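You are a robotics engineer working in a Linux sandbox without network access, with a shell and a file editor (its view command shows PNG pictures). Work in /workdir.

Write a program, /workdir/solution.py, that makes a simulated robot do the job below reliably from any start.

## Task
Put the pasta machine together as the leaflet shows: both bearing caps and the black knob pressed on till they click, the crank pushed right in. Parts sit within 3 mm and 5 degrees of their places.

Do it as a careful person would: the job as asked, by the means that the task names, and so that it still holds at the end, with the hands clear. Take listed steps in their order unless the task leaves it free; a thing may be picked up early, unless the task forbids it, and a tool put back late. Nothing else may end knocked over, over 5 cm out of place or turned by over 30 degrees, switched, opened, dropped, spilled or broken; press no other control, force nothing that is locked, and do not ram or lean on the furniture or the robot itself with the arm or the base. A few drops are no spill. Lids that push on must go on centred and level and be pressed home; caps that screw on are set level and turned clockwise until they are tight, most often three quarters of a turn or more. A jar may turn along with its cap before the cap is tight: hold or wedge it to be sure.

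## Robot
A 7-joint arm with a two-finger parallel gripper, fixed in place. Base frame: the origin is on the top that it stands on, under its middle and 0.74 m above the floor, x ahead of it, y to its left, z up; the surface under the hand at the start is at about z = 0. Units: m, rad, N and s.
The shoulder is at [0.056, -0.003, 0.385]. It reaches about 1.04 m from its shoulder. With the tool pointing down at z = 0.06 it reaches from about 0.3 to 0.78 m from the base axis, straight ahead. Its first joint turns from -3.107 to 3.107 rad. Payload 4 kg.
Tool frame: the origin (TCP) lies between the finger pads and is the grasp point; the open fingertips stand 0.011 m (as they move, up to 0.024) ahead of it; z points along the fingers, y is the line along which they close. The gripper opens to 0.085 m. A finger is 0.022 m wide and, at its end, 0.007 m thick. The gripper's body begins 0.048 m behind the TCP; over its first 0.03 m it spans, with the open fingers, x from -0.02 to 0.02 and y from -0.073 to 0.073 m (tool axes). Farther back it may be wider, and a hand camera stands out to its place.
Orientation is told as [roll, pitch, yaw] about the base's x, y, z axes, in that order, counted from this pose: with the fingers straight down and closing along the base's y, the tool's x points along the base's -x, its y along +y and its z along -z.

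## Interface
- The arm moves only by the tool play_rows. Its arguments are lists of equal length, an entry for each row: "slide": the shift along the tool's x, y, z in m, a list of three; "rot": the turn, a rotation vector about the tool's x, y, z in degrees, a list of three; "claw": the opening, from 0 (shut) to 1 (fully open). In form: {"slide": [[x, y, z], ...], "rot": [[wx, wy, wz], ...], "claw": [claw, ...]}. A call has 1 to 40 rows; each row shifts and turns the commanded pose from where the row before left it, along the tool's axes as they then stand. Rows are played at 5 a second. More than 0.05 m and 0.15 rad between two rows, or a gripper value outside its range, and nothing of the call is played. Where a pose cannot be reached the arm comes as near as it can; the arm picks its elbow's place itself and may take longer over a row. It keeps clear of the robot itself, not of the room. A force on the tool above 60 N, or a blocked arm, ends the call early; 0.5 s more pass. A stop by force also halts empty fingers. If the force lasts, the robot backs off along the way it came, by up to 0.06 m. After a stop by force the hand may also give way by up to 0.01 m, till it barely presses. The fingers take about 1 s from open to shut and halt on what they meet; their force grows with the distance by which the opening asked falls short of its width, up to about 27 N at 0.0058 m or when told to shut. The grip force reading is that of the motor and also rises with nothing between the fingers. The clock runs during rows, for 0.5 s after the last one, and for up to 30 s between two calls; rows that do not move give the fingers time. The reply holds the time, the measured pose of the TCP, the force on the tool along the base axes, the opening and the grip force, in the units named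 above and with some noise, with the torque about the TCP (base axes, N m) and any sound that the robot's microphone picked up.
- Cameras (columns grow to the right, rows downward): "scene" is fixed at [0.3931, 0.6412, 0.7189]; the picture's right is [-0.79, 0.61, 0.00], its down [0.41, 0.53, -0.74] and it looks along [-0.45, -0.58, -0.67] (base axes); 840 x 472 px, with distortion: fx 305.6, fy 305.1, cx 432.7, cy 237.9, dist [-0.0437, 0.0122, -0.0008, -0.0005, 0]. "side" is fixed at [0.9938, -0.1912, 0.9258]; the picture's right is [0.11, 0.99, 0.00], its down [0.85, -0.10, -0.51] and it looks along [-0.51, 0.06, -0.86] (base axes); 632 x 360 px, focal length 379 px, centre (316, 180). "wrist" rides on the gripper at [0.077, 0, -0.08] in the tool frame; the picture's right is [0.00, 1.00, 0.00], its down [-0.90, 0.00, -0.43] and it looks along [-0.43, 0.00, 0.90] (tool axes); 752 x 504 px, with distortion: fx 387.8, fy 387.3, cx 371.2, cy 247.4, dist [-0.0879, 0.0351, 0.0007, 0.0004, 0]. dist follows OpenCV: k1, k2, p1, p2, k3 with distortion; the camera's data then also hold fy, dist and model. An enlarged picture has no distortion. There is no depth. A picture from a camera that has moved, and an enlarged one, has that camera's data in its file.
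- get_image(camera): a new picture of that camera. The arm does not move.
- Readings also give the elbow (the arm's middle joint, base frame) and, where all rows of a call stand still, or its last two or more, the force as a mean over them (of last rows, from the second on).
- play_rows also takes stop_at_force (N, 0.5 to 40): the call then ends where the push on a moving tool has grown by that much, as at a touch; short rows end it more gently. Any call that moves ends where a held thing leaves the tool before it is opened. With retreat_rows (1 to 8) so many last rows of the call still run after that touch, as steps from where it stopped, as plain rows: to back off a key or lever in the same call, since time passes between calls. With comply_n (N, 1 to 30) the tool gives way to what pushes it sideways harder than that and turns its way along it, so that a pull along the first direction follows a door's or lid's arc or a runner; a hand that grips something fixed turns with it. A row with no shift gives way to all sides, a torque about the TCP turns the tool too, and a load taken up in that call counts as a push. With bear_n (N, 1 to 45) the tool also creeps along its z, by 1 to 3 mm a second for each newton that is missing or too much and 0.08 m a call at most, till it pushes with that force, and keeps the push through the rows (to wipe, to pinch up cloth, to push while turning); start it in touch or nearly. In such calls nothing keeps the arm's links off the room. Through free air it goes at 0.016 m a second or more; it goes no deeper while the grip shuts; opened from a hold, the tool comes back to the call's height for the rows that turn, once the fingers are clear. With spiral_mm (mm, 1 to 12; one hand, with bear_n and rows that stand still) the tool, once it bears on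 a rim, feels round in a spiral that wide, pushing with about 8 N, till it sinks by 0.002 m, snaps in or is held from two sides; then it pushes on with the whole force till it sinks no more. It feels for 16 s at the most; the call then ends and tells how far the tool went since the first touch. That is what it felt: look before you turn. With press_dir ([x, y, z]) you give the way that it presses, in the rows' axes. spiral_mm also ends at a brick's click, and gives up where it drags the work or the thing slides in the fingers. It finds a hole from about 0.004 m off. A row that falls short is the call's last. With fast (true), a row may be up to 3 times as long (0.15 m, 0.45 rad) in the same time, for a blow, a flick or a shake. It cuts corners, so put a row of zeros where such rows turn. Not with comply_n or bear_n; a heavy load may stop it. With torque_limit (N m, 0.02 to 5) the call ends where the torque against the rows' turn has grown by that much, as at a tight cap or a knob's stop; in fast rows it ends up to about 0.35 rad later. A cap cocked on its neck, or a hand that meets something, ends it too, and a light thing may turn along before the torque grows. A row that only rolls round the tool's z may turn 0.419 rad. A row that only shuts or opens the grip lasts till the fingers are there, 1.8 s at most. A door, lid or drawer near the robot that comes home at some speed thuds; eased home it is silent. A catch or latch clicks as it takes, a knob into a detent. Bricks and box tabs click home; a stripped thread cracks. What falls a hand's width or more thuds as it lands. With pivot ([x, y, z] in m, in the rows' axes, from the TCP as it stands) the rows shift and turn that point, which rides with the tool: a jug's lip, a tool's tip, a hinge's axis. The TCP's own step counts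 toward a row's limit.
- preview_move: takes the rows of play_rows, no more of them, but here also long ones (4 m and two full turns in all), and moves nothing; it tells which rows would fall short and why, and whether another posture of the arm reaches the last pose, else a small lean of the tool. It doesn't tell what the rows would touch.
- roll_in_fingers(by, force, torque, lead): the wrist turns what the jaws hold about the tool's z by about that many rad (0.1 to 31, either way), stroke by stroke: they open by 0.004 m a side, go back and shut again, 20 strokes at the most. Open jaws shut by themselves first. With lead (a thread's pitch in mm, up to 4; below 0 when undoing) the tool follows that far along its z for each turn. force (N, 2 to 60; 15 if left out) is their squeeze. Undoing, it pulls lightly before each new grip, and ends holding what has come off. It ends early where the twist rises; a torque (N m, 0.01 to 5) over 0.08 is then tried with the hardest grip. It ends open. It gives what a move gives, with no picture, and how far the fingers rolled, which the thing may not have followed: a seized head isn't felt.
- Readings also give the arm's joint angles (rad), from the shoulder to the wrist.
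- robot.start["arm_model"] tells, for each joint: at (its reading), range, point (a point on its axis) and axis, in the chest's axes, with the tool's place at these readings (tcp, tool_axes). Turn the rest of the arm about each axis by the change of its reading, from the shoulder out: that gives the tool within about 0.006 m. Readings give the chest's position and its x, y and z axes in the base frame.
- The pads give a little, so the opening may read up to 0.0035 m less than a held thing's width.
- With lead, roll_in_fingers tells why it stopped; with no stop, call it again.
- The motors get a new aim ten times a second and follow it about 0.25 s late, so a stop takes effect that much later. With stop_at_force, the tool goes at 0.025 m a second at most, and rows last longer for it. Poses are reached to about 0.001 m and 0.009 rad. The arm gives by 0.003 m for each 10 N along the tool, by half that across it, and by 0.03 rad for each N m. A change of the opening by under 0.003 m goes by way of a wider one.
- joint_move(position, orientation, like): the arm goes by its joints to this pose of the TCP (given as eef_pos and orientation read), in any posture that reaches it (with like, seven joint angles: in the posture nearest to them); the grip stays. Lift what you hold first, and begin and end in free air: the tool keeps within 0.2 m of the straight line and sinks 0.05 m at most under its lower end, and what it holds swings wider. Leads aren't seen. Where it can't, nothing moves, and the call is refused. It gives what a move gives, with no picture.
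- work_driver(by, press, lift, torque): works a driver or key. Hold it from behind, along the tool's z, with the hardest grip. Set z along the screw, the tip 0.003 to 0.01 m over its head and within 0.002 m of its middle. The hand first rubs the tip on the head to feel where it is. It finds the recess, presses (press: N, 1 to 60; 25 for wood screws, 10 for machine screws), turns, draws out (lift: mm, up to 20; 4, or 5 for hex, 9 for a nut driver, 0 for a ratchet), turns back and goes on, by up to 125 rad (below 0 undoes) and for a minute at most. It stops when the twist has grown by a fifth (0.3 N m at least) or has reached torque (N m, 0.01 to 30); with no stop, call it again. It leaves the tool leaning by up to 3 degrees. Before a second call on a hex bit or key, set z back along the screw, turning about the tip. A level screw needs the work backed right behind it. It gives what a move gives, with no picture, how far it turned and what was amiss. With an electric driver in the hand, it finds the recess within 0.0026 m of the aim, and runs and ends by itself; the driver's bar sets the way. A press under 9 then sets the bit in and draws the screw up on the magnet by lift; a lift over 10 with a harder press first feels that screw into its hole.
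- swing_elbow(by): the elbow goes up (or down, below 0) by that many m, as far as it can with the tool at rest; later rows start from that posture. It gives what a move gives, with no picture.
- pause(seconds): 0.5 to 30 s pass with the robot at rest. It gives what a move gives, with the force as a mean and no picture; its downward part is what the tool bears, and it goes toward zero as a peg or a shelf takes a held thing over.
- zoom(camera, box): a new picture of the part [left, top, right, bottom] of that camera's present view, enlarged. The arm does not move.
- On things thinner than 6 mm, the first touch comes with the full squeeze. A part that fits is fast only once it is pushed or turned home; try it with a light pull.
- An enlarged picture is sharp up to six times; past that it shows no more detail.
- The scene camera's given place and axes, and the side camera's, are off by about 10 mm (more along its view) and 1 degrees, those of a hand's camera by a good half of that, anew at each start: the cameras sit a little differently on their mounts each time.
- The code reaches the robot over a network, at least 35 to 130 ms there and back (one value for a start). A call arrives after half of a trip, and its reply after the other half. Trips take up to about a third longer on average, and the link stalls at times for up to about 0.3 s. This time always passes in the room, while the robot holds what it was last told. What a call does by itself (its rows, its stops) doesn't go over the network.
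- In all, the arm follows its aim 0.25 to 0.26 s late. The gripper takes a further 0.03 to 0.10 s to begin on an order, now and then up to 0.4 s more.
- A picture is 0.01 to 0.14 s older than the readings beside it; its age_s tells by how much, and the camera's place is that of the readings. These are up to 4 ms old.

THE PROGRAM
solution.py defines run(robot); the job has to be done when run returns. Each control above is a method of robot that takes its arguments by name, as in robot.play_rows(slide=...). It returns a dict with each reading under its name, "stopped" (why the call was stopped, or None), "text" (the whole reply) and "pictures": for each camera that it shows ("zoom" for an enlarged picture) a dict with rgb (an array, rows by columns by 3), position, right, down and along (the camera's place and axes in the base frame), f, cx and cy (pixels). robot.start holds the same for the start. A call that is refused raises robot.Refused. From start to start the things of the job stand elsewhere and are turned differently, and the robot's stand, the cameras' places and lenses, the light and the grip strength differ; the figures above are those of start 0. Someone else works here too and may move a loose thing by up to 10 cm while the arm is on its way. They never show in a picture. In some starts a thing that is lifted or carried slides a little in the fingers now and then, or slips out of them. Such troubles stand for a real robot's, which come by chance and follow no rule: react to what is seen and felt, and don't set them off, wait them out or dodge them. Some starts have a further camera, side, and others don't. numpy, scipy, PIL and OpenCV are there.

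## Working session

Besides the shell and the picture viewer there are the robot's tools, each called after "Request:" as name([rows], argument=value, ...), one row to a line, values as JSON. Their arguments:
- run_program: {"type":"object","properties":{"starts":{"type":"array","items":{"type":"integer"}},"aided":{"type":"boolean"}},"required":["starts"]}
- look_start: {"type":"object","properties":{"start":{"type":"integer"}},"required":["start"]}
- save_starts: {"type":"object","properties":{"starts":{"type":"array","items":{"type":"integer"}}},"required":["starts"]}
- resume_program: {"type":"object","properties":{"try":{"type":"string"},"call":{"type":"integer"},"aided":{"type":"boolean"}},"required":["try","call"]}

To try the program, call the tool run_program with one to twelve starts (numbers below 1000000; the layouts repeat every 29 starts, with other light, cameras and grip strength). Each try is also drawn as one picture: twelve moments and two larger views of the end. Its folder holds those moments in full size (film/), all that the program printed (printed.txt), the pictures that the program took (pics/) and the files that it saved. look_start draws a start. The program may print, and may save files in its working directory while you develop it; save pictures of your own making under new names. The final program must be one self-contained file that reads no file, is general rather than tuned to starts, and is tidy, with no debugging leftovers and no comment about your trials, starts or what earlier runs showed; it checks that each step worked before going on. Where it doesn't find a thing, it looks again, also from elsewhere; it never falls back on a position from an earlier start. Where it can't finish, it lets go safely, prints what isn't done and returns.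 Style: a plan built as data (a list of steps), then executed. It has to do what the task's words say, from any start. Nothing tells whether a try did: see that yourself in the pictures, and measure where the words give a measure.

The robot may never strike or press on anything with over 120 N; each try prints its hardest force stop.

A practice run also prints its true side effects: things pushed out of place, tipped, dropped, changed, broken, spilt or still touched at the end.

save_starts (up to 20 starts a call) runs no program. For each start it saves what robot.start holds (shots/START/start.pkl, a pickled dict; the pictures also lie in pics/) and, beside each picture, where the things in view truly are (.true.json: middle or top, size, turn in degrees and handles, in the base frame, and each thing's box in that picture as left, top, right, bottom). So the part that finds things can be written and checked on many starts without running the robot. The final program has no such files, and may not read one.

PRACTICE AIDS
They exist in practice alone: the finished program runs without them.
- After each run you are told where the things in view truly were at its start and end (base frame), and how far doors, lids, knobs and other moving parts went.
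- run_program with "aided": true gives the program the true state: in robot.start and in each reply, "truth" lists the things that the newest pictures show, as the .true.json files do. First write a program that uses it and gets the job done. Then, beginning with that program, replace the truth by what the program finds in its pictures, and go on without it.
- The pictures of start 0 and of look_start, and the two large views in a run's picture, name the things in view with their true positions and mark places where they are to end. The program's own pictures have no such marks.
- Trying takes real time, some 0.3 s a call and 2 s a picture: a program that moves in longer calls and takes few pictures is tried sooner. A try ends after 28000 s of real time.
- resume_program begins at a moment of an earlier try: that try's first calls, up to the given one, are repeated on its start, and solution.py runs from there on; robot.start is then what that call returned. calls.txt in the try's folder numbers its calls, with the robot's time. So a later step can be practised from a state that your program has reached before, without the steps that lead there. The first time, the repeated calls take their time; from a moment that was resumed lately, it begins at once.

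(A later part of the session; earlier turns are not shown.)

Request:
run_program(starts=[231,232,233,234,235,236,237,238,239,267,296,260])

```text
start 231: the program ran to its end; ended at 1050 s after 657 calls; force stops 0; side effects: none; picture: runs/034_start231/film.png
truly, at the start (base frame, m): crumb tray middle [0.398, 0.167, 0.01], turned 134.0 degrees; scraper middle [0.797, -0.209, 0.012], turned 125.0 degrees; steel roller middle [0.707, -0.334, 0.02], turned 44.0 degrees; scraper middle [0.719, -0.265, 0.012], turned 131.0 degrees; steel roller middle [0.664, -0.376, 0.02], turned 44.0 degrees; hopper middle [0.594, -0.41, 0.023], turned 135.0 degrees; hopper lid middle [0.354, 0.046, 0.017], turned 134.0 degrees; noodle attachment middle [0.217, 0.061, 0.026], turned 140.0 degrees; crank middle [0.177, -0.189, 0.009], turned 163.0 degrees; bearing cap middle [0.623, -0.072, 0.021], turned -105.0 degrees; bearing cap middle [0.475, 0.043, 0.021], turned -156.0 degrees; gap knob middle [0.691, -0.1, 0.01], turned -79.0 degrees; pasta machine frame middle [0.491, -0.137, 0.058], turned 135.0 degrees; roller rest middle [0.686, -0.354, 0.007], turned 134.0 degrees
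truly, at the end (base frame, m): crumb tray middle [0.47, -0.145, 0.02], turned 135.0 degrees; scraper middle [0.48, -0.136, 0.078], turned -45.0 degrees; steel roller middle [0.48, -0.136, 0.095], turned -135.0 degrees; scraper middle [0.461, -0.155, 0.078], turned 135.0 degrees; steel roller middle [0.46, -0.155, 0.095], turned 45.0 degrees; hopper middle [0.471, -0.145, 0.136], turned 135.0 degrees; hopper lid middle [0.471, -0.145, 0.169], turned 135.0 degrees; noodle attachment middle [0.521, -0.094, 0.066], turned 135.0 degrees; crank middle [0.364, -0.021, 0.056], turned 135.0 degrees; bearing cap middle [0.411, -0.086, 0.122], turned 134.0 degrees; bearing cap middle [0.53, -0.204, 0.122], turned 135.0 degrees; gap knob middle [0.559, -0.233, 0.105], turned -109.0 degrees; pasta machine frame middle [0.491, -0.137, 0.058], turned 135.0 degrees; roller rest middle [0.685, -0.355, 0.007], turned 134.0 degrees; leaflet middle [0.492, -0.554, 0.133], turned 142.0 degrees
423 TROUBLE lid onto the h - it slipped out of the fingers
The pasta machine is put together.

start 232: the program ran to its end; ended at 894 s after 585 calls; force stops 0; side effects: none; picture: runs/034_start232/film.png
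truly, at the start (base frame, m): crumb tray middle [0.391, 0.101, 0.01], turned 142.0 degrees; scraper middle [0.745, -0.231, 0.012], turned 124.0 degrees; steel roller middle [0.66, -0.338, 0.02], turned 40.0 degrees; scraper middle [0.703, -0.27, 0.012], turned 138.0 degrees; steel roller middle [0.615, -0.376, 0.02], turned 40.0 degrees; hopper middle [0.582, -0.459, 0.023], turned 129.0 degrees; hopper lid middle [0.325, 0.04, 0.017], turned 143.0 degrees; noodle attachment middle [0.223, 0.017, 0.026], turned 130.0 degrees; crank middle [0.187, -0.269, 0.009], turned 138.0 degrees; bearing cap middle [0.545, -0.098, 0.021], turned -151.0 degrees; bearing cap middle [0.571, -0.031, 0.021], turned -151.0 degrees; gap knob middle [0.623, -0.089, 0.01], turned -47.0 degrees; leaflet middle [0.394, -0.508, 0.133], turned 132.0 degrees; pasta machine frame middle [0.455, -0.172, 0.058], turned 135.0 degrees
truly, at the end (base frame, m): crumb tray middle [0.436, -0.181, 0.02], turned -45.0 degrees; scraper middle [0.444, -0.17, 0.078], turned 135.0 degrees; steel roller middle [0.444, -0.171, 0.095], turned -135.0 degrees; scraper middle [0.425, -0.19, 0.078], turned 135.0 degrees; steel roller middle [0.424, -0.189, 0.095], turned 45.0 degrees; hopper middle [0.435, -0.18, 0.136], turned 135.0 degrees; hopper lid middle [0.434, -0.18, 0.169], turned -45.0 degrees; noodle attachment middle [0.486, -0.13, 0.066], turned 135.0 degrees; crank middle [0.329, -0.055, 0.056], turned 135.0 degrees; bearing cap middle [0.376, -0.121, 0.122], turned 134.0 degrees; bearing cap middle [0.494, -0.24, 0.122], turned 135.0 degrees; gap knob middle [0.523, -0.269, 0.105], turned -80.0 degrees; pasta machine frame middle [0.455, -0.172, 0.058], turned 135.0 degrees; roller rest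 middle [0.637, -0.357, 0.007], turned 130.0 degrees; leaflet middle [0.394, -0.508, 0.133], turned 132.0 degrees
246 TROUBLE left bearing c - it is not where it was
The pasta machine is put together.

start 233: the program ran to its end; ended at 769 s after 562 calls; force stops 0; side effects: none; picture: runs/034_start233/film.png
truly, at the start (base frame, m): crumb tray middle [0.405, 0.116, 0.01], turned 133.0 degrees; scraper middle [0.76, -0.251, 0.012], turned 130.0 degrees; steel roller middle [0.678, -0.342, 0.02], turned 45.0 degrees; scraper middle [0.727, -0.302, 0.012], turned 129.0 degrees; steel roller middle [0.635, -0.384, 0.02], turned 45.0 degrees; hopper middle [0.559, -0.495, 0.023], turned 150.0 degrees; hopper lid middle [0.296, 0.062, 0.017], turned 133.0 degrees; noodle attachment middle [0.19, 0.026, 0.026], turned 129.0 degrees; crank middle [0.158, -0.159, 0.009], turned 129.0 degrees; bearing cap middle [0.579, -0.044, 0.021], turned -148.0 degrees; bearing cap middle [0.502, -0.039, 0.021], turned -140.0 degrees; gap knob middle [0.612, -0.154, 0.01], turned -25.0 degrees
truly, at the end (base frame, m): crumb tray middle [0.435, -0.181, 0.02], turned 135.0 degrees; scraper middle [0.444, -0.17, 0.078], turned -45.0 degrees; steel roller middle [0.444, -0.171, 0.095], turned -135.0 degrees; scraper middle [0.425, -0.19, 0.078], turned 135.0 degrees; steel roller middle [0.425, -0.19, 0.095], turned 45.0 degrees; hopper middle [0.435, -0.18, 0.136], turned 135.0 degrees; hopper lid middle [0.435, -0.18, 0.169], turned -45.0 degrees; noodle attachment middle [0.485, -0.129, 0.066], turned 135.0 degrees; crank middle [0.329, -0.056, 0.056], turned 135.0 degrees; bearing cap middle [0.376, -0.121, 0.122], turned 135.0 degrees;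 bearing cap middle [0.494, -0.24, 0.122], turned 136.0 degrees; gap knob middle [0.523, -0.269, 0.105], turned -56.0 degrees; pasta machine frame middle [0.455, -0.172, 0.058], turned 135.0 degrees; roller rest middle [0.656, -0.363, 0.007], turned 135.0 degrees; leaflet middle [0.286, -0.475, 0.133], turned 137.0 degrees
The pasta machine is put together.

start 234: the program ran to its end; ended at 777 s after 529 calls; force stops 0; side effects: none; picture: runs/034_start234/film.png
truly, at the start (base frame, m): crumb tray middle [0.358, 0.158, 0.01], turned 138.0 degrees; scraper middle [0.754, -0.272, 0.012], turned 131.0 degrees; steel roller middle [0.689, -0.342, 0.02], turned 42.0 degrees; scraper middle [0.716, -0.288, 0.012], turned 135.0 degrees; steel roller middle [0.644, -0.382, 0.02], turned 42.0 degrees; hopper middle [0.537, -0.459, 0.023], turned 148.0 degrees; hopper lid middle [0.292, 0.069, 0.017], turned 135.0 degrees; noodle attachment middle [0.23, 0.018, 0.026], turned 139.0 degrees; crank middle [0.182, -0.157, 0.009], turned 139.0 degrees; bearing cap middle [0.617, -0.086, 0.021], turned -163.0 degrees; bearing cap middle [0.515, -0.006, 0.021], turned -113.0 degrees; gap knob middle [0.637, -0.185, 0.01], turned -69.0 degrees; pasta machine frame middle [0.455, -0.172, 0.058], turned 135.0 degrees; roller rest middle [0.667, -0.362, 0.007], turned 132.0 degrees; leaflet middle [0.313, -0.515, 0.133], turned 143.0 degrees
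truly, at the end (base frame, m): crumb tray middle [0.436, -0.181, 0.02], turned -45.0 degrees; scraper middle [0.444, -0.17, 0.078], turned -45.0 degrees; steel roller middle [0.444, -0.171, 0.095], turned -135.0 degrees; scraper middle [0.425, -0.19, 0.078], turned 135.0 degrees; steel roller middle [0.425, -0.189, 0.095], turned 45.0 degrees; hopper middle [0.435, -0.18, 0.136], turned 135.0 degrees; hopper lid middle [0.436, -0.181, 0.169], turned -45.0 degrees; noodle attachment middle [0.485, -0.129, 0.066], turned 135.0 degrees; crank middle [0.329, -0.056, 0.056], turned 135.0 degrees; bearing cap middle [0.376, -0.121, 0.122], turned 135.0 degrees; bearing cap middle [0.494, -0.24, 0.122], turned 136.0 degrees; gap knob middle [0.523, -0.268, 0.105], turned -100.0 degrees; pasta machine frame middle [0.455, -0.172, 0.058], turned 135.0 degrees; roller rest middle [0.667, -0.362, 0.007], turned 132.0 degrees; leaflet middle [0.313, -0.515, 0.133], turned 143.0 degrees
The pasta machine is put together.

start 235: the program ran to its end; ended at 735 s after 533 calls; force stops 0; side effects: none; picture: runs/034_start235/film.png
truly, at the start (base frame, m): crumb tray middle [0.342, 0.151, 0.01], turned 125.0 degrees; scraper middle [0.781, -0.273, 0.012], turned 149.0 degrees; steel roller middle [0.666, -0.322, 0.02], turned 48.0 degrees; scraper middle [0.718, -0.297, 0.012], turned 134.0 degrees; steel roller middle [0.625, -0.366, 0.02], turned 48.0 degrees; hopper middle [0.599, -0.474, 0.023], turned 128.0 degrees; hopper lid middle [0.331, 0.029, 0.017], turned 131.0 degrees; noodle attachment middle [0.238, 0.003, 0.026], turned 133.0 degrees; crank middle [0.137, -0.2, 0.009], turned 144.0 degrees; bearing cap middle [0.554, -0.072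, 0.021], turned -129.0 degrees; bearing cap middle [0.438, 0.029, 0.021], turned -147.0 degrees; gap knob middle [0.645, -0.112, 0.01], turned -47.0 degrees; leaflet middle [0.399, -0.563, 0.133], turned 128.0 degrees; pasta machine frame middle [0.455, -0.172, 0.058], turned 135.0 degrees
truly, at the end (base frame, m): crumb tray middle [0.436, -0.181, 0.02], turned -45.0 degrees; scraper middle [0.445, -0.171, 0.078], turned -45.0 degrees; steel roller middle [0.444, -0.171, 0.095], turned -135.0 degrees; scraper middle [0.425, -0.19, 0.078], turned 135.0 degrees; steel roller middle [0.425, -0.19, 0.095], turned 45.0 degrees; hopper middle [0.435, -0.18, 0.136], turned 135.0 degrees; hopper lid middle [0.435, -0.18, 0.169], turned 135.0 degrees; noodle attachment middle [0.485, -0.129, 0.066], turned 135.0 degrees; crank middle [0.329, -0.055, 0.056], turned 135.0 degrees; bearing cap middle [0.376, -0.121, 0.122], turned 135.0 degrees; bearing cap middle [0.494, -0.24, 0.122], turned 135.0 degrees; gap knob middle [0.523, -0.269, 0.105], turned -78.0 degrees; pasta machine frame middle [0.455, -0.172, 0.058], turned 135.0 degrees; roller rest middle [0.646, -0.344, 0.007], turned 138.0 degrees; leaflet middle [0.399, -0.563, 0.133], turned 128.0 degrees
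The pasta machine is put together.

start 236: the program ran to its end; ended at 842 s after 611 calls; force stops 0; side effects: none; picture: runs/034_start236/film.png
truly, at the start (base frame, m): crumb tray middle [0.377, 0.093, 0.01], turned 136.0 degrees; scraper middle [0.78, -0.252, 0.012], turned 137.0 degrees; steel roller middle [0.659, -0.342, 0.02], turned 43.0 degrees; scraper middle [0.73, -0.277, 0.012], turned 134.0 degrees; steel roller middle [0.614, -0.382, 0.02], turned 43.0 degrees; hopper middle [0.584, -0.46, 0.023], turned 134.0 degrees; hopper lid middle [0.326, 0.016, 0.017], turned 133.0 degrees; noodle attachment middle [0.25, -0.024, 0.026], turned 134.0 degrees; crank middle [0.198, -0.252, 0.009], turned 135.0 degrees; bearing cap middle [0.565, -0.051, 0.021], turned -137.0 degrees; bearing cap middle [0.466, -0.01, 0.021], turned -145.0 degrees; gap knob middle [0.616, -0.089, 0.01], turned -25.0 degrees; pasta machine frame middle [0.455, -0.172, 0.058], turned 135.0 degrees; roller rest middle [0.637, -0.362, 0.007], turned 133.0 degrees
truly, at the end (base frame, m): crumb tray middle [0.434, -0.181, 0.02], turned -45.0 degrees; scraper middle [0.445, -0.171, 0.078], turned -45.0 degrees; steel roller middle [0.445, -0.171, 0.095], turned -135.0 degrees; scraper middle [0.426, -0.19, 0.078], turned 135.0 degrees; steel roller middle [0.425, -0.19, 0.095], turned 45.0 degrees; hopper middle [0.435, -0.18, 0.136], turned 135.0 degrees; hopper lid middle [0.435, -0.181, 0.169], turned -45.0 degrees; noodle attachment middle [0.485, -0.129, 0.066], turned 135.0 degrees; crank middle [0.329, -0.055, 0.056], turned 135.0 degrees; bearing cap middle [0.376, -0.121, 0.122], turned 135.0 degrees; bearing cap middle [0.494, -0.24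, 0.122], turned 135.0 degrees; gap knob middle [0.523, -0.269, 0.105], turned -55.0 degrees; pasta machine frame middle [0.455, -0.172, 0.058], turned 135.0 degrees; roller rest middle [0.636, -0.362, 0.007], turned 132.0 degrees; leaflet middle [0.441, -0.56, 0.133], turned 140.0 degrees
495 TROUBLE crank right in - it does not go in
The pasta machine is put together.

start 237: the program ran to its end; ended at 901 s after 554 calls; force stops 0; side effects: none; picture: runs/034_start237/film.png
truly, at the start (base frame, m): crumb tray middle [0.372, 0.121, 0.01], turned 130.0 degrees; scraper middle [0.767, -0.26, 0.012], turned 142.0 degrees; steel roller middle [0.656, -0.343, 0.02], turned 55.0 degrees; scraper middle [0.715, -0.307, 0.012], turned 140.0 degrees; steel roller middle [0.622, -0.391, 0.02], turned 55.0 degrees; hopper middle [0.482, -0.378, 0.023], turned 134.0 degrees; hopper lid middle [0.313, 0.043, 0.017], turned 133.0 degrees; noodle attachment middle [0.242, 0.008, 0.026], turned 135.0 degrees; crank middle [0.182, -0.107, 0.009], turned 114.0 degrees; bearing cap middle [0.588, -0.085, 0.021], turned -135.0 degrees; bearing cap middle [0.473, 0.033, 0.021], turned -142.0 degrees; gap knob middle [0.682, -0.157, 0.01], turned -70.0 degrees
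truly, at the end (base frame, m): crumb tray middle [0.437, -0.181, 0.02], turned -45.0 degrees; scraper middle [0.445, -0.171, 0.078], turned -45.0 degrees; steel roller middle [0.444, -0.171, 0.095], turned -135.0 degrees; scraper middle [0.424, -0.19, 0.078], turned 135.0 degrees; steel roller middle [0.425, -0.19, 0.095], turned 45.0 degrees; hopper middle [0.435, -0.18, 0.136], turned 135.0 degrees; hopper lid middle [0.435, -0.179, 0.169], turned -45.0 degrees; noodle attachment middle [0.485, -0.129, 0.066], turned 135.0 degrees; crank middle [0.329, -0.056, 0.056], turned 135.0 degrees; bearing cap middle [0.494, -0.24, 0.122], turned 135.0 degrees; bearing cap middle [0.375, -0.121, 0.122], turned 134.0 degrees; gap knob middle [0.523, -0.269, 0.105], turned -92.0 degrees; pasta machine frame middle [0.455, -0.173, 0.058], turned 135.0 degrees; roller rest middle [0.639, -0.367, 0.007], turned 145.0 degrees; leaflet middle [0.34, -0.481, 0.133], turned 134.0 degrees
232 TROUBLE left bearing c - it is not where it was
The pasta machine is put together.

start 238: the program ran to its end; ended at 843 s after 551 calls; force stops 0; side effects: none; picture: runs/034_start238/film.png
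truly, at the start (base frame, m): crumb tray middle [0.211, 0.336, 0.01], turned -170.0 degrees; scraper middle [0.693, 0.378, 0.012], turned 179.0 degrees; steel roller middle [0.687, 0.227, 0.02], turned 98.0 degrees; scraper middle [0.687, 0.311, 0.012], turned 169.0 degrees; steel roller middle [0.696, 0.168, 0.02], turned 98.0 degrees; hopper middle [0.622, 0.039, 0.023], turned 177.0 degrees; hopper lid middle [0.122, 0.251, 0.017], turned -180.0 degrees; noodle attachment middle [0.192, 0.157, 0.026], turned 167.0 degrees; crank middle [0.286, -0.025, 0.009], turned -148.0 degrees; bearing cap middle [0.47, 0.345, 0.021], turned -118.0 degrees; bearing cap middle [0.352, 0.318, 0.021], turned -76.0 degrees; gap knob middle [0.54, 0.356, 0.01], turned -4.0 degrees
truly, at the end (base frame, m): crumb tray middle [0.435, 0.18, 0.02], turned 180.0 degrees; scraper middle [0.435, 0.194, 0.078], turned -180.0 degrees; steel roller middle [0.435, 0.193, 0.095], turned -90.0 degrees; scraper middle [0.435, 0.166, 0.078], turned -180.0 degrees; steel roller middle [0.435, 0.166, 0.095], turned 90.0 degrees; hopper middle [0.435, 0.18, 0.136], turned 180.0 degrees; hopper lid middle [0.435, 0.18, 0.169], turned 180.0 degrees; noodle attachment middle [0.435, 0.252, 0.066], turned 180.0 degrees; crank middle [0.272, 0.194, 0.056], turned 180.0 degrees; bearing cap middle [0.351, 0.18, 0.122], turned -179.0 degrees; bearing cap middle [0.519, 0.18, 0.122], turned 180.0 degrees; gap knob middle [0.56, 0.18, 0.105], turned -42.0 degrees; pasta machine frame middle [0.444, 0.2, 0.058], turned -180.0 degrees; roller rest middle [0.692, 0.198, 0.007], turned -172.0 degrees; leaflet middle [0.642, -0.132, 0.133], turned 173.0 degrees
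54 TROUBLE crumb tray bet - it slipped out of the fingers
The pasta machine is put together.

start 239: the program ran to its end; ended at 768 s after 555 calls; force stops 0; side effects: none; picture: runs/034_start239/film.png
truly, at the start (base frame, m): crumb tray middle [0.415, 0.103, 0.01], turned 135.0 degrees; scraper middle [0.751, -0.246, 0.012], turned 133.0 degrees; steel roller middle [0.666, -0.322, 0.02], turned 51.0 degrees; scraper middle [0.716, -0.274, 0.012], turned 138.0 degrees; steel roller middle [0.628, -0.368, 0.02], turned 51.0 degrees; hopper middle [0.586, -0.484, 0.023], turned 146.0 degrees; hopper lid middle [0.325, 0.03, 0.017], turned 129.0 degrees; noodle attachment middle [0.192, 0.022, 0.026], turned 131.0 degrees; crank middle [0.158, -0.211, 0.009], turned 167.0 degrees; bearing cap middle [0.587, -0.059, 0.021], turned -149.0 degrees; bearing cap middle [0.497, -0.025, 0.021], turned -126.0 degrees; gap knob middle [0.675, -0.143, 0.01], turned -52.0 degrees; pasta machine frame middle [0.455, -0.173, 0.058], turned 135.0 degrees; roller rest middle [0.648, -0.345, 0.007], turned 141.0 degrees; leaflet middle [0.361, -0.516, 0.133], turned 132.0 degrees
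truly, at the end (base frame, m): crumb tray middle [0.436, -0.18, 0.02], turned 135.0 degrees; scraper middle [0.444, -0.17, 0.078], turned 135.0 degrees; steel roller middle [0.444, -0.171, 0.095], turned -135.0 degrees; scraper middle [0.426, -0.191, 0.078], turned 135.0 degrees; steel roller middle [0.425, -0.19, 0.095], turned 45.0 degrees; hopper middle [0.435, -0.18, 0.136], turned 135.0 degrees; hopper lid middle [0.434, -0.18, 0.169], turned 135.0 degrees; noodle attachment middle [0.485, -0.129, 0.066], turned 135.0 degrees; crank middle [0.329, -0.055, 0.056], turned 135.0 degrees; bearing cap middle [0.375, -0.121, 0.122], turned 135.0 degrees; bearing cap middle [0.494, -0.24, 0.122], turned 135.0 degrees; gap knob middle [0.523, -0.269, 0.105], turned -90.0 degrees; pasta machine frame middle [0.455, -0.173, 0.058], turned 135.0 degrees; roller rest middle [0.648, -0.345, 0.007], turned 141.0 degrees; leaflet middle [0.361, -0.516, 0.133], turned 132.0 degrees
The pasta machine is put together.

start 267: the program ran to its end; ended at 1588 s after 834 calls; force stops 0; side effects: none; picture: runs/034_start267/film.png
truly, at the start (base frame, m): crumb tray middle [0.211, 0.336, 0.01], turned -170.0 degrees; scraper middle [0.693, 0.378, 0.012], turned 179.0 degrees; steel roller middle [0.687, 0.227, 0.02], turned 98.0 degrees; scraper middle [0.687, 0.311, 0.012], turned 169.0 degrees; steel roller middle [0.696, 0.168, 0.02], turned 98.0 degrees; hopper middle [0.622, 0.039, 0.023], turned 177.0 degrees; hopper lid middle [0.122, 0.251, 0.017], turned -180.0 degrees; noodle attachment middle [0.192, 0.157, 0.026], turned 167.0 degrees; crank middle [0.286, -0.025, 0.009], turned -148.0 degrees; bearing cap middle [0.47, 0.345,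 0.021], turned -118.0 degrees; bearing cap middle [0.352, 0.318, 0.021], turned -76.0 degrees; gap knob middle [0.54, 0.356, 0.01], turned -4.0 degrees
truly, at the end (base frame, m): crumb tray middle [0.436, 0.181, 0.02], turned -180.0 degrees; scraper middle [0.436, 0.194, 0.078], turned -180.0 degrees; steel roller middle [0.436, 0.193, 0.095], turned -90.0 degrees; scraper middle [0.436, 0.166, 0.078], turned 180.0 degrees; steel roller middle [0.434, 0.166, 0.095], turned 90.0 degrees; hopper middle [0.435, 0.18, 0.136], turned -180.0 degrees; hopper lid middle [0.436, 0.181, 0.169], turned -180.0 degrees; noodle attachment middle [0.435, 0.252, 0.066], turned -180.0 degrees; crank middle [0.272, 0.193, 0.056], turned -180.0 degrees; bearing cap middle [0.351, 0.18, 0.122], turned 180.0 degrees; bearing cap middle [0.519, 0.18, 0.122], turned 180.0 degrees; gap knob middle [0.56, 0.18, 0.105], turned -42.0 degrees; pasta machine frame middle [0.444, 0.2, 0.058], turned -180.0 degrees; roller rest middle [0.692, 0.198, 0.007], turned -172.0 degrees; leaflet middle [0.642, -0.132, 0.133], turned 173.0 degrees
245 TROUBLE left bearing c - it slipped out of the fingers
384 TROUBLE hopper onto th - it slipped out of the fingers
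519 TROUBLE noodle attachm - it slipped out of the fingers
573 TROUBLE noodle attachm - there is no place to set it down
633 TROUBLE noodle attachm - it slipped out of the fingers
The pasta machine is put together.

start 296: the program ran to its end; ended at 902 s after 592 calls; force stops 0; side effects: none; picture: runs/034_start296/film.png
truly, at the start (base frame, m): crumb tray middle [0.211, 0.336, 0.01], turned -170.0 degrees; scraper middle [0.693, 0.378, 0.012], turned 179.0 degrees; steel roller middle [0.687, 0.227, 0.02], turned 98.0 degrees; scraper middle [0.687, 0.311, 0.012], turned 169.0 degrees; steel roller middle [0.696, 0.168, 0.02], turned 98.0 degrees; hopper middle [0.622, 0.039, 0.023], turned 177.0 degrees; hopper lid middle [0.122, 0.251, 0.017], turned -180.0 degrees; noodle attachment middle [0.192, 0.157, 0.026], turned 167.0 degrees; crank middle [0.286, -0.025, 0.009], turned -148.0 degrees; bearing cap middle [0.47, 0.345, 0.021], turned -118.0 degrees; bearing cap middle [0.352, 0.318, 0.021], turned -76.0 degrees; gap knob middle [0.54, 0.356, 0.01], turned -4.0 degrees; leaflet middle [0.642, -0.132, 0.133], turned 173.0 degrees; pasta machine frame middle [0.444, 0.2, 0.058], turned -180.0 degrees; roller rest middle [0.692, 0.198, 0.007], turned -172.0 degrees
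truly, at the end (base frame, m): crumb tray middle [0.434, 0.18, 0.02], turned -180.0 degrees; scraper middle [0.435, 0.194, 0.078], turned 180.0 degrees; steel roller middle [0.436, 0.193, 0.095], turned -90.0 degrees; scraper middle [0.436, 0.166, 0.078], turned 180.0 degrees; steel roller middle [0.435, 0.166, 0.095], turned 90.0 degrees; hopper middle [0.435, 0.18, 0.136], turned 180.0 degrees; hopper lid middle [0.435, 0.18, 0.169], turned -180.0 degrees; noodle attachment middle [0.435, 0.252, 0.066], turned 180.0 degrees; crank middle [0.272, 0.194, 0.056], turned 180.0 degrees; bearing cap middle [0.351, 0.18, 0.122], turned 180.0 degrees; bearing cap middle [0.519, 0.18, 0.122], turned 179.0 degrees; gap knob middle [0.56, 0.18, 0.105], turned -42.0 degrees; pasta machine frame middle [0.444, 0.2, 0.058], turned 180.0 degrees; roller rest middle [0.692, 0.197, 0.007], turned -172.0 degrees; leaflet middle [0.642, -0.132, 0.133], turned 173.0 degrees
406 TROUBLE noodle attachm - there is no room to press on it
418 TROUBLE noodle attachm - it is not to be seen at its place
The pasta machine is put together.

start 260: the program ran to its end; ended at 918 s after 605 calls; force stops 0; side effects: none; picture: runs/034_start260/film.png
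truly, at the start (base frame, m): crumb tray middle [0.398, 0.167, 0.01], turned 134.0 degrees; scraper middle [0.797, -0.209, 0.012], turned 125.0 degrees; steel roller middle [0.707, -0.334, 0.02], turned 44.0 degrees; scraper middle [0.719, -0.265, 0.012], turned 131.0 degrees; steel roller middle [0.664, -0.376, 0.02], turned 44.0 degrees; hopper middle [0.594, -0.41, 0.023], turned 135.0 degrees; hopper lid middle [0.354, 0.046, 0.017], turned 134.0 degrees; noodle attachment middle [0.217, 0.061, 0.026], turned 140.0 degrees; crank middle [0.177, -0.189, 0.009], turned 163.0 degrees; bearing cap middle [0.623, -0.072, 0.021], turned -105.0 degrees; bearing cap middle [0.475, 0.043, 0.021], turned -156.0 degrees; gap knob middle [0.691, -0.1, 0.01], turned -79.0 degrees; leaflet middle [0.492, -0.554, 0.133], turned 142.0 degrees; pasta machine frame middle [0.491, -0.137, 0.058], turned 135.0 degrees; roller rest middle [0.686, -0.354, 0.007], turned 134.0 degrees
truly, at the end (base frame, m): crumb tray middle [0.471, -0.146, 0.02], turned 135.0 degrees; scraper middle [0.48, -0.135, 0.078], turned -45.0 degrees; steel roller middle [0.48, -0.136, 0.095], turned -135.0 degrees; scraper middle [0.461, -0.155, 0.078], turned 135.0 degrees; steel roller middle [0.46, -0.155, 0.095], turned 45.0 degrees; hopper middle [0.47, -0.145, 0.136], turned 135.0 degrees; hopper lid middle [0.468, -0.145, 0.169], turned -45.0 degrees; noodle attachment middle [0.52, -0.094, 0.066], turned 135.0 degrees; crank middle [0.365, -0.02, 0.056], turned 135.0 degrees; bearing cap middle [0.411, -0.086, 0.122], turned 135.0 degrees; bearing cap middle [0.53, -0.204, 0.122], turned 135.0 degrees; gap knob middle [0.559, -0.233, 0.105], turned -102.0 degrees; pasta machine frame middle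 [0.491, -0.137, 0.058], turned 135.0 degrees; roller rest middle [0.685, -0.354, 0.007], turned 134.0 degrees; leaflet middle [0.492, -0.554, 0.133], turned 142.0 degrees
381 TROUBLE lid onto the h - it is not where it was
The pasta machine is put together.
```

```bash
cd /workdir && cat build.sh && wc -l src/*.py && ls runs | tail -15 && cat tmp/lg.sh
```

```text
#!/bin/bash
cd /workdir/src
cat [1-7]*.py > /workdir/solution.py
for f in "$@"; do cat /workdir/dev/$f.py >> /workdir/solution.py; done
python3 -m py_compile /workdir/solution.py
   106 src/10_head.py
   244 src/20_shapes.py
   187 src/30_vision.py
   188 src/40_arm.py
   129 src/50_find.py
   179 src/55_hunt.py
    99 src/60_plan.py
   303 src/65_hand.py
   584 src/70_job.py
  2019 total
033_start228
033_start229
033_start230
034_start231
034_start232
034_start233
034_start234
034_start235
034_start236
034_start237
034_start238
034_start239
034_start260
034_start267
034_start296
#!/bin/bash
# lg.sh run_start from to [width]
d=runs/${1%_*}_start${1#*_}
grep -v "s find\|s travel\|s confirm\|s stock\|frame check\|s grip inf" /workdir/$d/log.txt | awk -v a=$2 -v b=$3 '$1>=a && $1<=b' | awk -v all=$ALL '/sighting/{if(!all && !($0~/#/))next} {print}' | sed 's/  */ /g; s/\[ /[/g; s/ \]/]/g' | cut -c1-${4:-230}
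```

```bash
cd /workdir && cat src/10_head.py src/20_shapes.py
```

```text
"""Puts the pasta machine together in the order of its leaflet.

Things are found by matching models of their edges to the hand camera's pictures.
Poses are 4 x 4 matrices in metres; the models' dimensions are written in millimetres.
"""
import contextlib
import functools
import itertools
from dataclasses import dataclass, replace

import cv2
import numpy as np
from numpy.linalg import inv, norm
from scipy.ndimage import convolve1d, gaussian_filter
from scipy.spatial import ConvexHull, cKDTree
from scipy.spatial.transform import Rotation

MM = 1e-3
X, Y, Z = 0, 1, 2
UP = np.array([0.0, 0.0, 1.0])


class Trouble(Exception):
    """Something did not go as planned."""


class Slip(Trouble):
    """A held part has left the fingers."""


class NoWay(Trouble):
    """A move cannot be made."""


class Missing(Trouble):
    """A part is nowhere to be seen."""


# ---------------------------------------------------------------- poses

def pose(place=(0, 0, 0), axes=np.eye(3)):
    T = np.eye(4)
    T[:3, :3], T[:3, 3] = axes, place
    return T


def shift(x=0.0, y=0.0, z=0.0):
    return pose(np.array([x, y, z]) * MM)


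def turn(axis, degrees):
    T, a, b = np.eye(4), (axis + 1) % 3, (axis + 2) % 3
    cos, sin = np.cos(np.radians(degrees)), np.sin(np.radians(degrees))
    T[a, a], T[a, b], T[b, a], T[b, b] = cos, -sin, sin, cos
    return T


def from_vector(v):
    """The pose with this shift and rotation vector, or a stack of such poses."""
    T = np.zeros((*v.shape[:-1], 4, 4))
    T[..., :3, :3], T[..., :3, 3], T[..., 3, 3] = Rotation.from_rotvec(v[..., 3:]).as_matrix(), v[..., :3], 1
    return T


def to_vector(T):
    return np.r_[T[:3, 3], Rotation.from_matrix(T[:3, :3]).as_rotvec()]


def carry(T, points):
    return points @ T[:3, :3].T + T[:3, 3]


def apart(A, B):
    """Distance in mm and angle in degrees between two poses."""
    v = to_vector(inv(A) @ B)
    return norm(v[:3]) / MM, np.degrees(norm(v[3:]))


def between(A, B, share):
    v = to_vector(inv(A) @ B)
    return A @ from_vector(v * share)


def bearing(direction):
    return np.degrees(np.arctan2(direction[Y], direction[X]))


def flat(T):
    """The pose on the table that has the same place and heading."""
    return pose(T[:3, 3] * [1, 1, 0]) @ turn(Z, bearing(T[:3, X]))


def spread(x, y, z, roll, pitch, yaw):
    """Standard deviations of a pose, given in mm and degrees."""
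    return np.r_[np.array([x, y, z]) * MM, np.radians([roll, pitch, yaw])]


def directions(count):
    """Unit vectors spread evenly over all directions."""
    z, around = 1 - (2 * np.arange(count) + 1) / count, np.arange(count) * np.pi * (3 - 5 ** 0.5)
    return np.c_[np.sqrt(1 - z * z)[:, None] * np.c_[np.cos(around), np.sin(around)], z]


def wrap(angle):
    return (angle + np.pi) % (2 * np.pi) - np.pi


# ---------------------------------------------------------------- shapes

def box(x0, x1, y0, y1, z0, z1, rounding=0.0):
    corners = np.array(list(itertools.product((x0, x1), (y0, y1), (z0, z1))), float)
    if not rounding:
        return corners
    fan = np.array([c for c in itertools.product(range(5), repeat=3) if sum(c) == 4], float)
    fan /= norm(fan, axis=1)[:, None]
    side = np.sign(corners - corners.mean(0))
    return (corners[:, None] + rounding * side[:, None] * (fan - 1)).reshape(-1, 3)


def ring(axis, a, b, at, radius):
    t = np.linspace(0, 2 * np.pi, 24, endpoint=False)
    return np.insert(np.c_[a + radius * np.cos(t), b + radius * np.sin(t)], axis, at, axis=1)


def rod(axis, a, b, *profile):
    return np.vstack([ring(axis, a, b, at, radius) for at, radius in profile])


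def both_ends(*solids):
    return [solid * [side, 1, 1] for solid in solids for side in (-1, 1)]


def both_sides(*solids):
    return [solid * [1, side, 1] for solid in solids for side in (-1, 1)]


def skin(solids, step=8.0):
    """Points over convex solids, for checking clearances."""
    points = []
    for solid in solids:
        corners = solid[::1 + len(solid) // 17]
        points += [np.linspace(a, b, int(norm(b - a) / step) + 2) for a, b in itertools.combinations(corners, 2)]
    points = np.vstack([*solids, *points])
    return points[np.unique(np.round(points / (step / 2)), axis=0, return_index=True)[1]] * MM


def planes_of(solid):
    faces = ConvexHull(solid * MM).equations
    return faces[np.unique(faces.round(5), axis=0, return_index=True)[1]]


def outside(planes, points):
    """About how far outside a convex solid each point is."""
    return (points @ planes[:, :3].T + planes[:, 3]).max(1)


def passage(planes, eye, rays):
    """Where rays from the eye enter and leave a convex solid, as shares of their length."""
    slope = rays @ planes[:, :3].T + 1e-12
    cut = -(planes @ np.r_[eye, 1] + 1e-5) / slope
    return np.where(slope < 0, cut, 0).max(1), np.where(slope > 0, cut, np.inf).min(1)


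class Shape:
    """Convex solids less a hollow, with their edges and outlines on their faces. `painted` solids show the colour."""

    def __init__(self, colour, solids, outlines=(), painted=None, hollow=None, creased=True):
        self.colour, self.solids = colour, solids
        self.planes, self.hollow = [planes_of(solid) for solid in solids], None if hollow is None else planes_of(hollow)
        self.paint = skin([solid - np.clip(0.5 * (solid - solid.mean(0)), -5, 5) for solid in painted or solids])
        edges = []
        for index, points in enumerate(solids):
            hull = ConvexHull(points * MM)
            faces = hull.equations
            for f, neighbours in enumerate(hull.neighbors):
                for corner, g in enumerate(neighbours):
                    if g > f and faces[f, :3] @ faces[g, :3] < 0.9999:
                        ends = hull.points[np.delete(hull.simplices[f], corner)]
                        edges.append((*ends, faces[f], faces[g], index))
        for points, normal in outlines:
            face = np.r_[normal, -points[0] @ normal * MM]
            edges += [(a * MM, b * MM, face, face, -1) for a, b in zip(points, np.roll(points, 1, 0))]
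        self.start, self.end, self.left, self.right, self.owner = map(np.array, zip(*edges))
        self.sharp = creased & (np.sum(self.left[:, :3] * self.right[:, :3], 1) < 0.8) | (self.owner < 0)
        self.skin = skin(solids)
        self.boxes = np.array([[points.min(0), points.max(0)] for points in solids]) * MM
        self.corners = box(*np.c_[self.boxes[:, 0].min(0), self.boxes[:, 1].max(0)].ravel())
        self.middle = self.corners.mean(0)
        self.hull = np.vstack(solids)[ConvexHull(np.vstack(solids)).vertices] * MM

    def sight(self, eye, points, owner=None):
        """What share of the way from the eye to each point is clear of the shape, all in the shape's own axes."""
        rays, clear = points - eye, np.ones(len(points))
        for index, (planes, limits) in enumerate(zip(self.planes, self.boxes)):
            slab = (limits[:, None] - eye) / (rays + 1e-12)
            near = np.flatnonzero(slab.min(0).max(1) < np.minimum(slab.max(0).min(1), clear))
            if owner is not None:
                near = near[owner[near] != index]
            enter, leave = passage(planes, eye, rays[near])
            if self.hollow is not None:
                into, out = passage(self.hollow, eye, rays[near])
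                enter = np.where((into <= enter) & (enter < out), out, enter)
            clear[near] = np.where(enter < np.minimum(leave, clear[near]), enter, clear[near])
        return clear

    def hides(self, eye, points, owner=None):
        return (1 - self.sight(eye, points, owner)) * norm(points - eye, axis=1) > 0.4 * MM

    def visible_edges(self, eye, step):
        """Points along the edges that the eye sees, their directions, and which are contours."""
        left, right = self.left @ np.r_[eye, 1] > 0, self.right @ np.r_[eye, 1] > 0
        seen = np.flatnonzero((left ^ right) | (left & right & self.sharp))
        lengths = norm(self.end[seen] - self.start[seen], axis=1)
        total = np.cumsum(lengths)
        at = np.arange(step / 2, total[-1], step)
        i = np.searchsorted(total, at)
        edge = seen[i]
        along = (self.end[edge] - self.start[edge]) / lengths[i, None]
        points = self.end[edge] - along * (total[i] - at)[:, None]
        free = ~self.hides(eye, points, self.owner[edge])
        return points[free], along[free], (left ^ right)[edge][free]

    def distance(self, points, limit):
        """About how near the points come to the shape, up to `limit`."""
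        points = points[np.all((points > self.corners[0] - limit) & (points < self.corners[-1] + limit), 1)]
        for planes, (low, high) in zip(self.planes, self.boxes):
            beyond = np.maximum(low - points, points - high)
            to_box = norm(np.maximum(beyond, 0), axis=1) + np.minimum(beyond.max(1), 0)
            near = to_box < limit
            if near.any():
                gaps = np.maximum(to_box[near], outside(planes, points[near]))
                if self.hollow is not None:
                    gaps = np.maximum(gaps, -outside(self.hollow, points[near]))
                limit = min(limit, gaps.min())
        return limit


def frame_shape():
    """The origin is on the table between the cheeks; +x is the crank's side and -y the front."""
    red = [box(-142.7, -100.4, -21.8, 21.8, 50, 94.6, 4),
           *both_ends(box(76.3, 92, -35.8, 35.8, 10.1, 65.9), box(76.3, 92, -8.1, 8.1, 65.9, 114.7),
                      *both_sides(box(76.3, 92, 18.9, 35.8, 65.9, 114.7)), box(91.9, 100.9, -37.6, 37.6, 9.9, 114.7, 2.7))]
    steel = [box(-104.8, 104.8, -99.6, 59.6, 0, 10.1, 2.1), *both_sides(box(-59.6, 59.6, 29.1, 32.9, 9, 11.8, 1.3)),
             rod(Z, -125, 0, (94.6, 3.9), (105, 3.9), (106.6, 3.1)), rod(X, -13.5, 95, (100.9, 13), (124.3, 13), (125, 11.8)),
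             *both_ends(box(79.5, 98.8, -83.8, -35.8, 52.9, 65), rod(Z, 89, -72, (65, 3.9), (80.7, 3.9), (82.9, 2.8)))]
    label = np.array([[-44.9, -93, 10.1], [44.9, -93, 10.1], [44.9, -77.2, 10.1], [-44.9, -77.2, 10.1]])
    return Shape('red', red + steel, [(label, UP), (ring(X, -13.5, 95, 125, 5.2), np.eye(3)[X])], painted=red)


def tray_shape():
    def level(z, radius):
        corner = ring(Z, 0, 0, z, radius)[:7] + [68.3, 22.5, 0]
        return np.vstack([corner, corner[::-1] * [-1, 1, 1], corner * [-1, -1, 1], corner[::-1] * [1, -1, 1]])
    body = np.vstack([level(0, 2.4), level(0.9, 4.3), level(2.8, 5.3), level(18.7, 5.3), level(19.7, 4.7)])
    return Shape('green', [body], [(level(19.7, 2.9), UP)], hollow=np.vstack([level(2.4, 2.9), level(99, 2.9)]))


def scraper_shape():
    blade = np.vstack([box(-74, 74, -8, 8, 0, 10), box(-74, 74, -2.4, 2.4, 0, 16.4)])
    block = np.vstack([box(76.6, 90.8, -4.8, 4.8, 1.5, 23.9), box(76.6, 90.8, -3.4, 3.4, 0, 1.5)])
    return Shape('pale', [blade, *both_ends(box(74, 76.6, -4.5, 4.5, 1.5, 13.8), block)])


def roller_shape():
    return Shape('pale', [rod(X, 0, 0, (-74.6, 12.5), (74.6, 12.5)),
                          *both_ends(rod(X, 0, 0, (74.6, 4.9), (88.9, 4.9), (90.8, 3.9)))])


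def cap_shape():
    leg = np.vstack([box(-7, 7, 8.8, 18.2, 2.9, 13.9), box(-7, 7, 10, 16.9, 0, 2.9)])
    return Shape('black', [box(-7.6, 7.6, -26.8, 26.8, 13.9, 29.9, 1.3), *both_sides(leg),
                           rod(Z, 0, 0, (29.9, 3.8), (39.8, 3.8), (41.9, 2.6))])


def hopper_shape():
    slope = ((17.9, 0), (26.9, 45.9))
    side = np.array([[x, y - wall, z] for x in (-69.1, 69.1) for y, z in slope for wall in (0, 2.7)])
    end = np.array([[x, y * s, z] for x in (69.1, 71.9) for y, z in slope for s in (-1, 1)])
    holes = [(hole, UP) for hole in both_ends(ring(Z, 84.1, 0, 23.7, 4.5))]
    return Shape('pale', [*both_sides(side), *both_ends(end, box(71.9, 95, -12, 12, 18.2, 23.7))], holes)


def lid_shape():
    return Shape('orange', [box(-72.8, 72.8, -27.7, 27.7, 7.2, 10.4), box(-67.5, 67.5, -20.6, 20.6, 0, 7.2),
                            rod(Z, 0, 0, (10.4, 7.7), (17.2, 7.7)),
                            rod(Z, 0, 0, (17.2, 7.7), (19.6, 10.9), (30.6, 10.9), (32, 10.2))])


def noodle_shape():
    holes = [(hole, side * UP) for z, side in ((32.5, 1), (25, -1)) for hole in both_ends(ring(Z, 88.9, 0, z, 4.6))]
    red = both_ends(box(66.5, 74.8, -23.7, 23.7, 0, 50.6, 2.8))
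    steel = [box(-66.5, 66.5, -21.3, 21.3, 20, 35.8), *both_sides(box(-67, 67, 21.3, 24, 0, 44.5)),
             *both_ends(box(74.8, 99.8, -10.9, 10.9, 25, 32.5))]
    return Shape('red', red + steel, holes, painted=both_ends(box(66.5, 74.8, -23.7, 23.7, 40, 50.6)))


def crank_shape():
    """The tip is at the origin, the shaft lies along +x and the arm along +y."""
    def bend(x, y, start):
        angles = np.linspace(start, start + 90, 5)
        return np.vstack([carry(pose((x, y, 0)) @ turn(Z, angle), ring(Y, 5.2, 0, 0, 4.9)) for angle in angles])
    steel = [rod(X, 0, 0, (0, 3.9), (0.9, 4.9), (54, 4.9)), rod(Y, 55.8, 0, (2, 4.9), (66, 4.9)),
             rod(X, 67.9, 0, (58, 4.9), (69, 4.9)), bend(50.6, 5.2, -90), bend(61, 62.7, 90)]
    handle = rod(X, 67.9, 0, (68.4, 7.8), (101.6, 11), (124.2, 9.1), (125.6, 7.8))
    return Shape('pale', [*steel, handle], painted=steel, creased=False)


def knob_shape():
    return Shape('black', [rod(Z, 0, 0, (0, 16), (18.4, 16), (19.6, 15.3))], 3 * [(ring(Z, 0, 0, 0, 4.1), -UP)])


def roller_rest_shape():
    posts = both_sides(box(47, 63, 13.5, 19.5, 7.6, 13.3), box(47, 63, 40.5, 46.5, 7.6, 13.3))
    return Shape('wood', [box(-47, 47, -6, 6, 0, 7.6), *both_ends(box(47, 63, -55, 55, 0, 7.6), *posts)])


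def leaflet_shape():
    """A card that leans back on a prop; the origin is the middle of its foot."""
    def strip(x0, x1, low, high):
        return np.array([[x, 153 * up + back, 265 * up] for x in (x0, x1) for up in (low, high) for back in (0, 2)])
    prism = np.array([[x, y, z] for x in (-210, 210) for y, z in ((0, 0), (153, 265), (193, 0))])
    return Shape('pale', [prism], painted=[strip(-210, 210, 0, 0.04), *both_ends(strip(195, 210, 0, 1))])


def stand_shape():
    """The robot's own foot, plate and pole."""
    return Shape('black', [box(-96, 118, -134, 218, 66, 98), rod(Z, 0, 40, (0, 110), (66, 110)),
                           rod(Z, 60, 0, (98, 50), (440, 50)), rod(Z, -56, 178, (98, 32), (1200, 32))])


def finger_reach(gap):
    """How far the fingertips stand ahead of the TCP at this opening; both in mm."""
    return min(24.0, np.sqrt(57 ** 2 - (gap / 2 - 5) ** 2) - 32)


def hand_solids(gap):
    """The fingers with their linkage, the hand's body, its camera and the wrist, in tool axes."""
    def slab(half_width, *outline):
        return np.array([[x, y, z] for x in (-half_width, half_width) for y, z in outline])
    y, tip = gap / 2, finger_reach(gap)
    finger = slab(11, (y, tip), (y + 7, tip), (y + 13, tip - 30), (y + 13, tip - 38), (y, tip - 38))
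    knuckle = slab(14, (y, tip - 38), (y + 15, tip - 34), (y + 32, tip - 48), (y + 32, tip - 57))
    outer = slab(17, (y + 19, tip - 51), (y + 32, tip - 51), (69, tip - 97), (55, tip - 106))
    inner = slab(19.5, (y + 2, tip - 42), (y + 13, tip - 42), (19, -78), (7, -78))
    return [*both_sides(finger, knuckle, outer, inner), box(-30, 30, -40, 40, -110, -63),
            box(-60, -30, -21, 21, -122, -76), box(66, 100, -18, 18, -110, -74),
            box(40, 92, -46, 46, -172, -140), rod(Z, 0, 0, (-350, 47), (-110, 45))]
```

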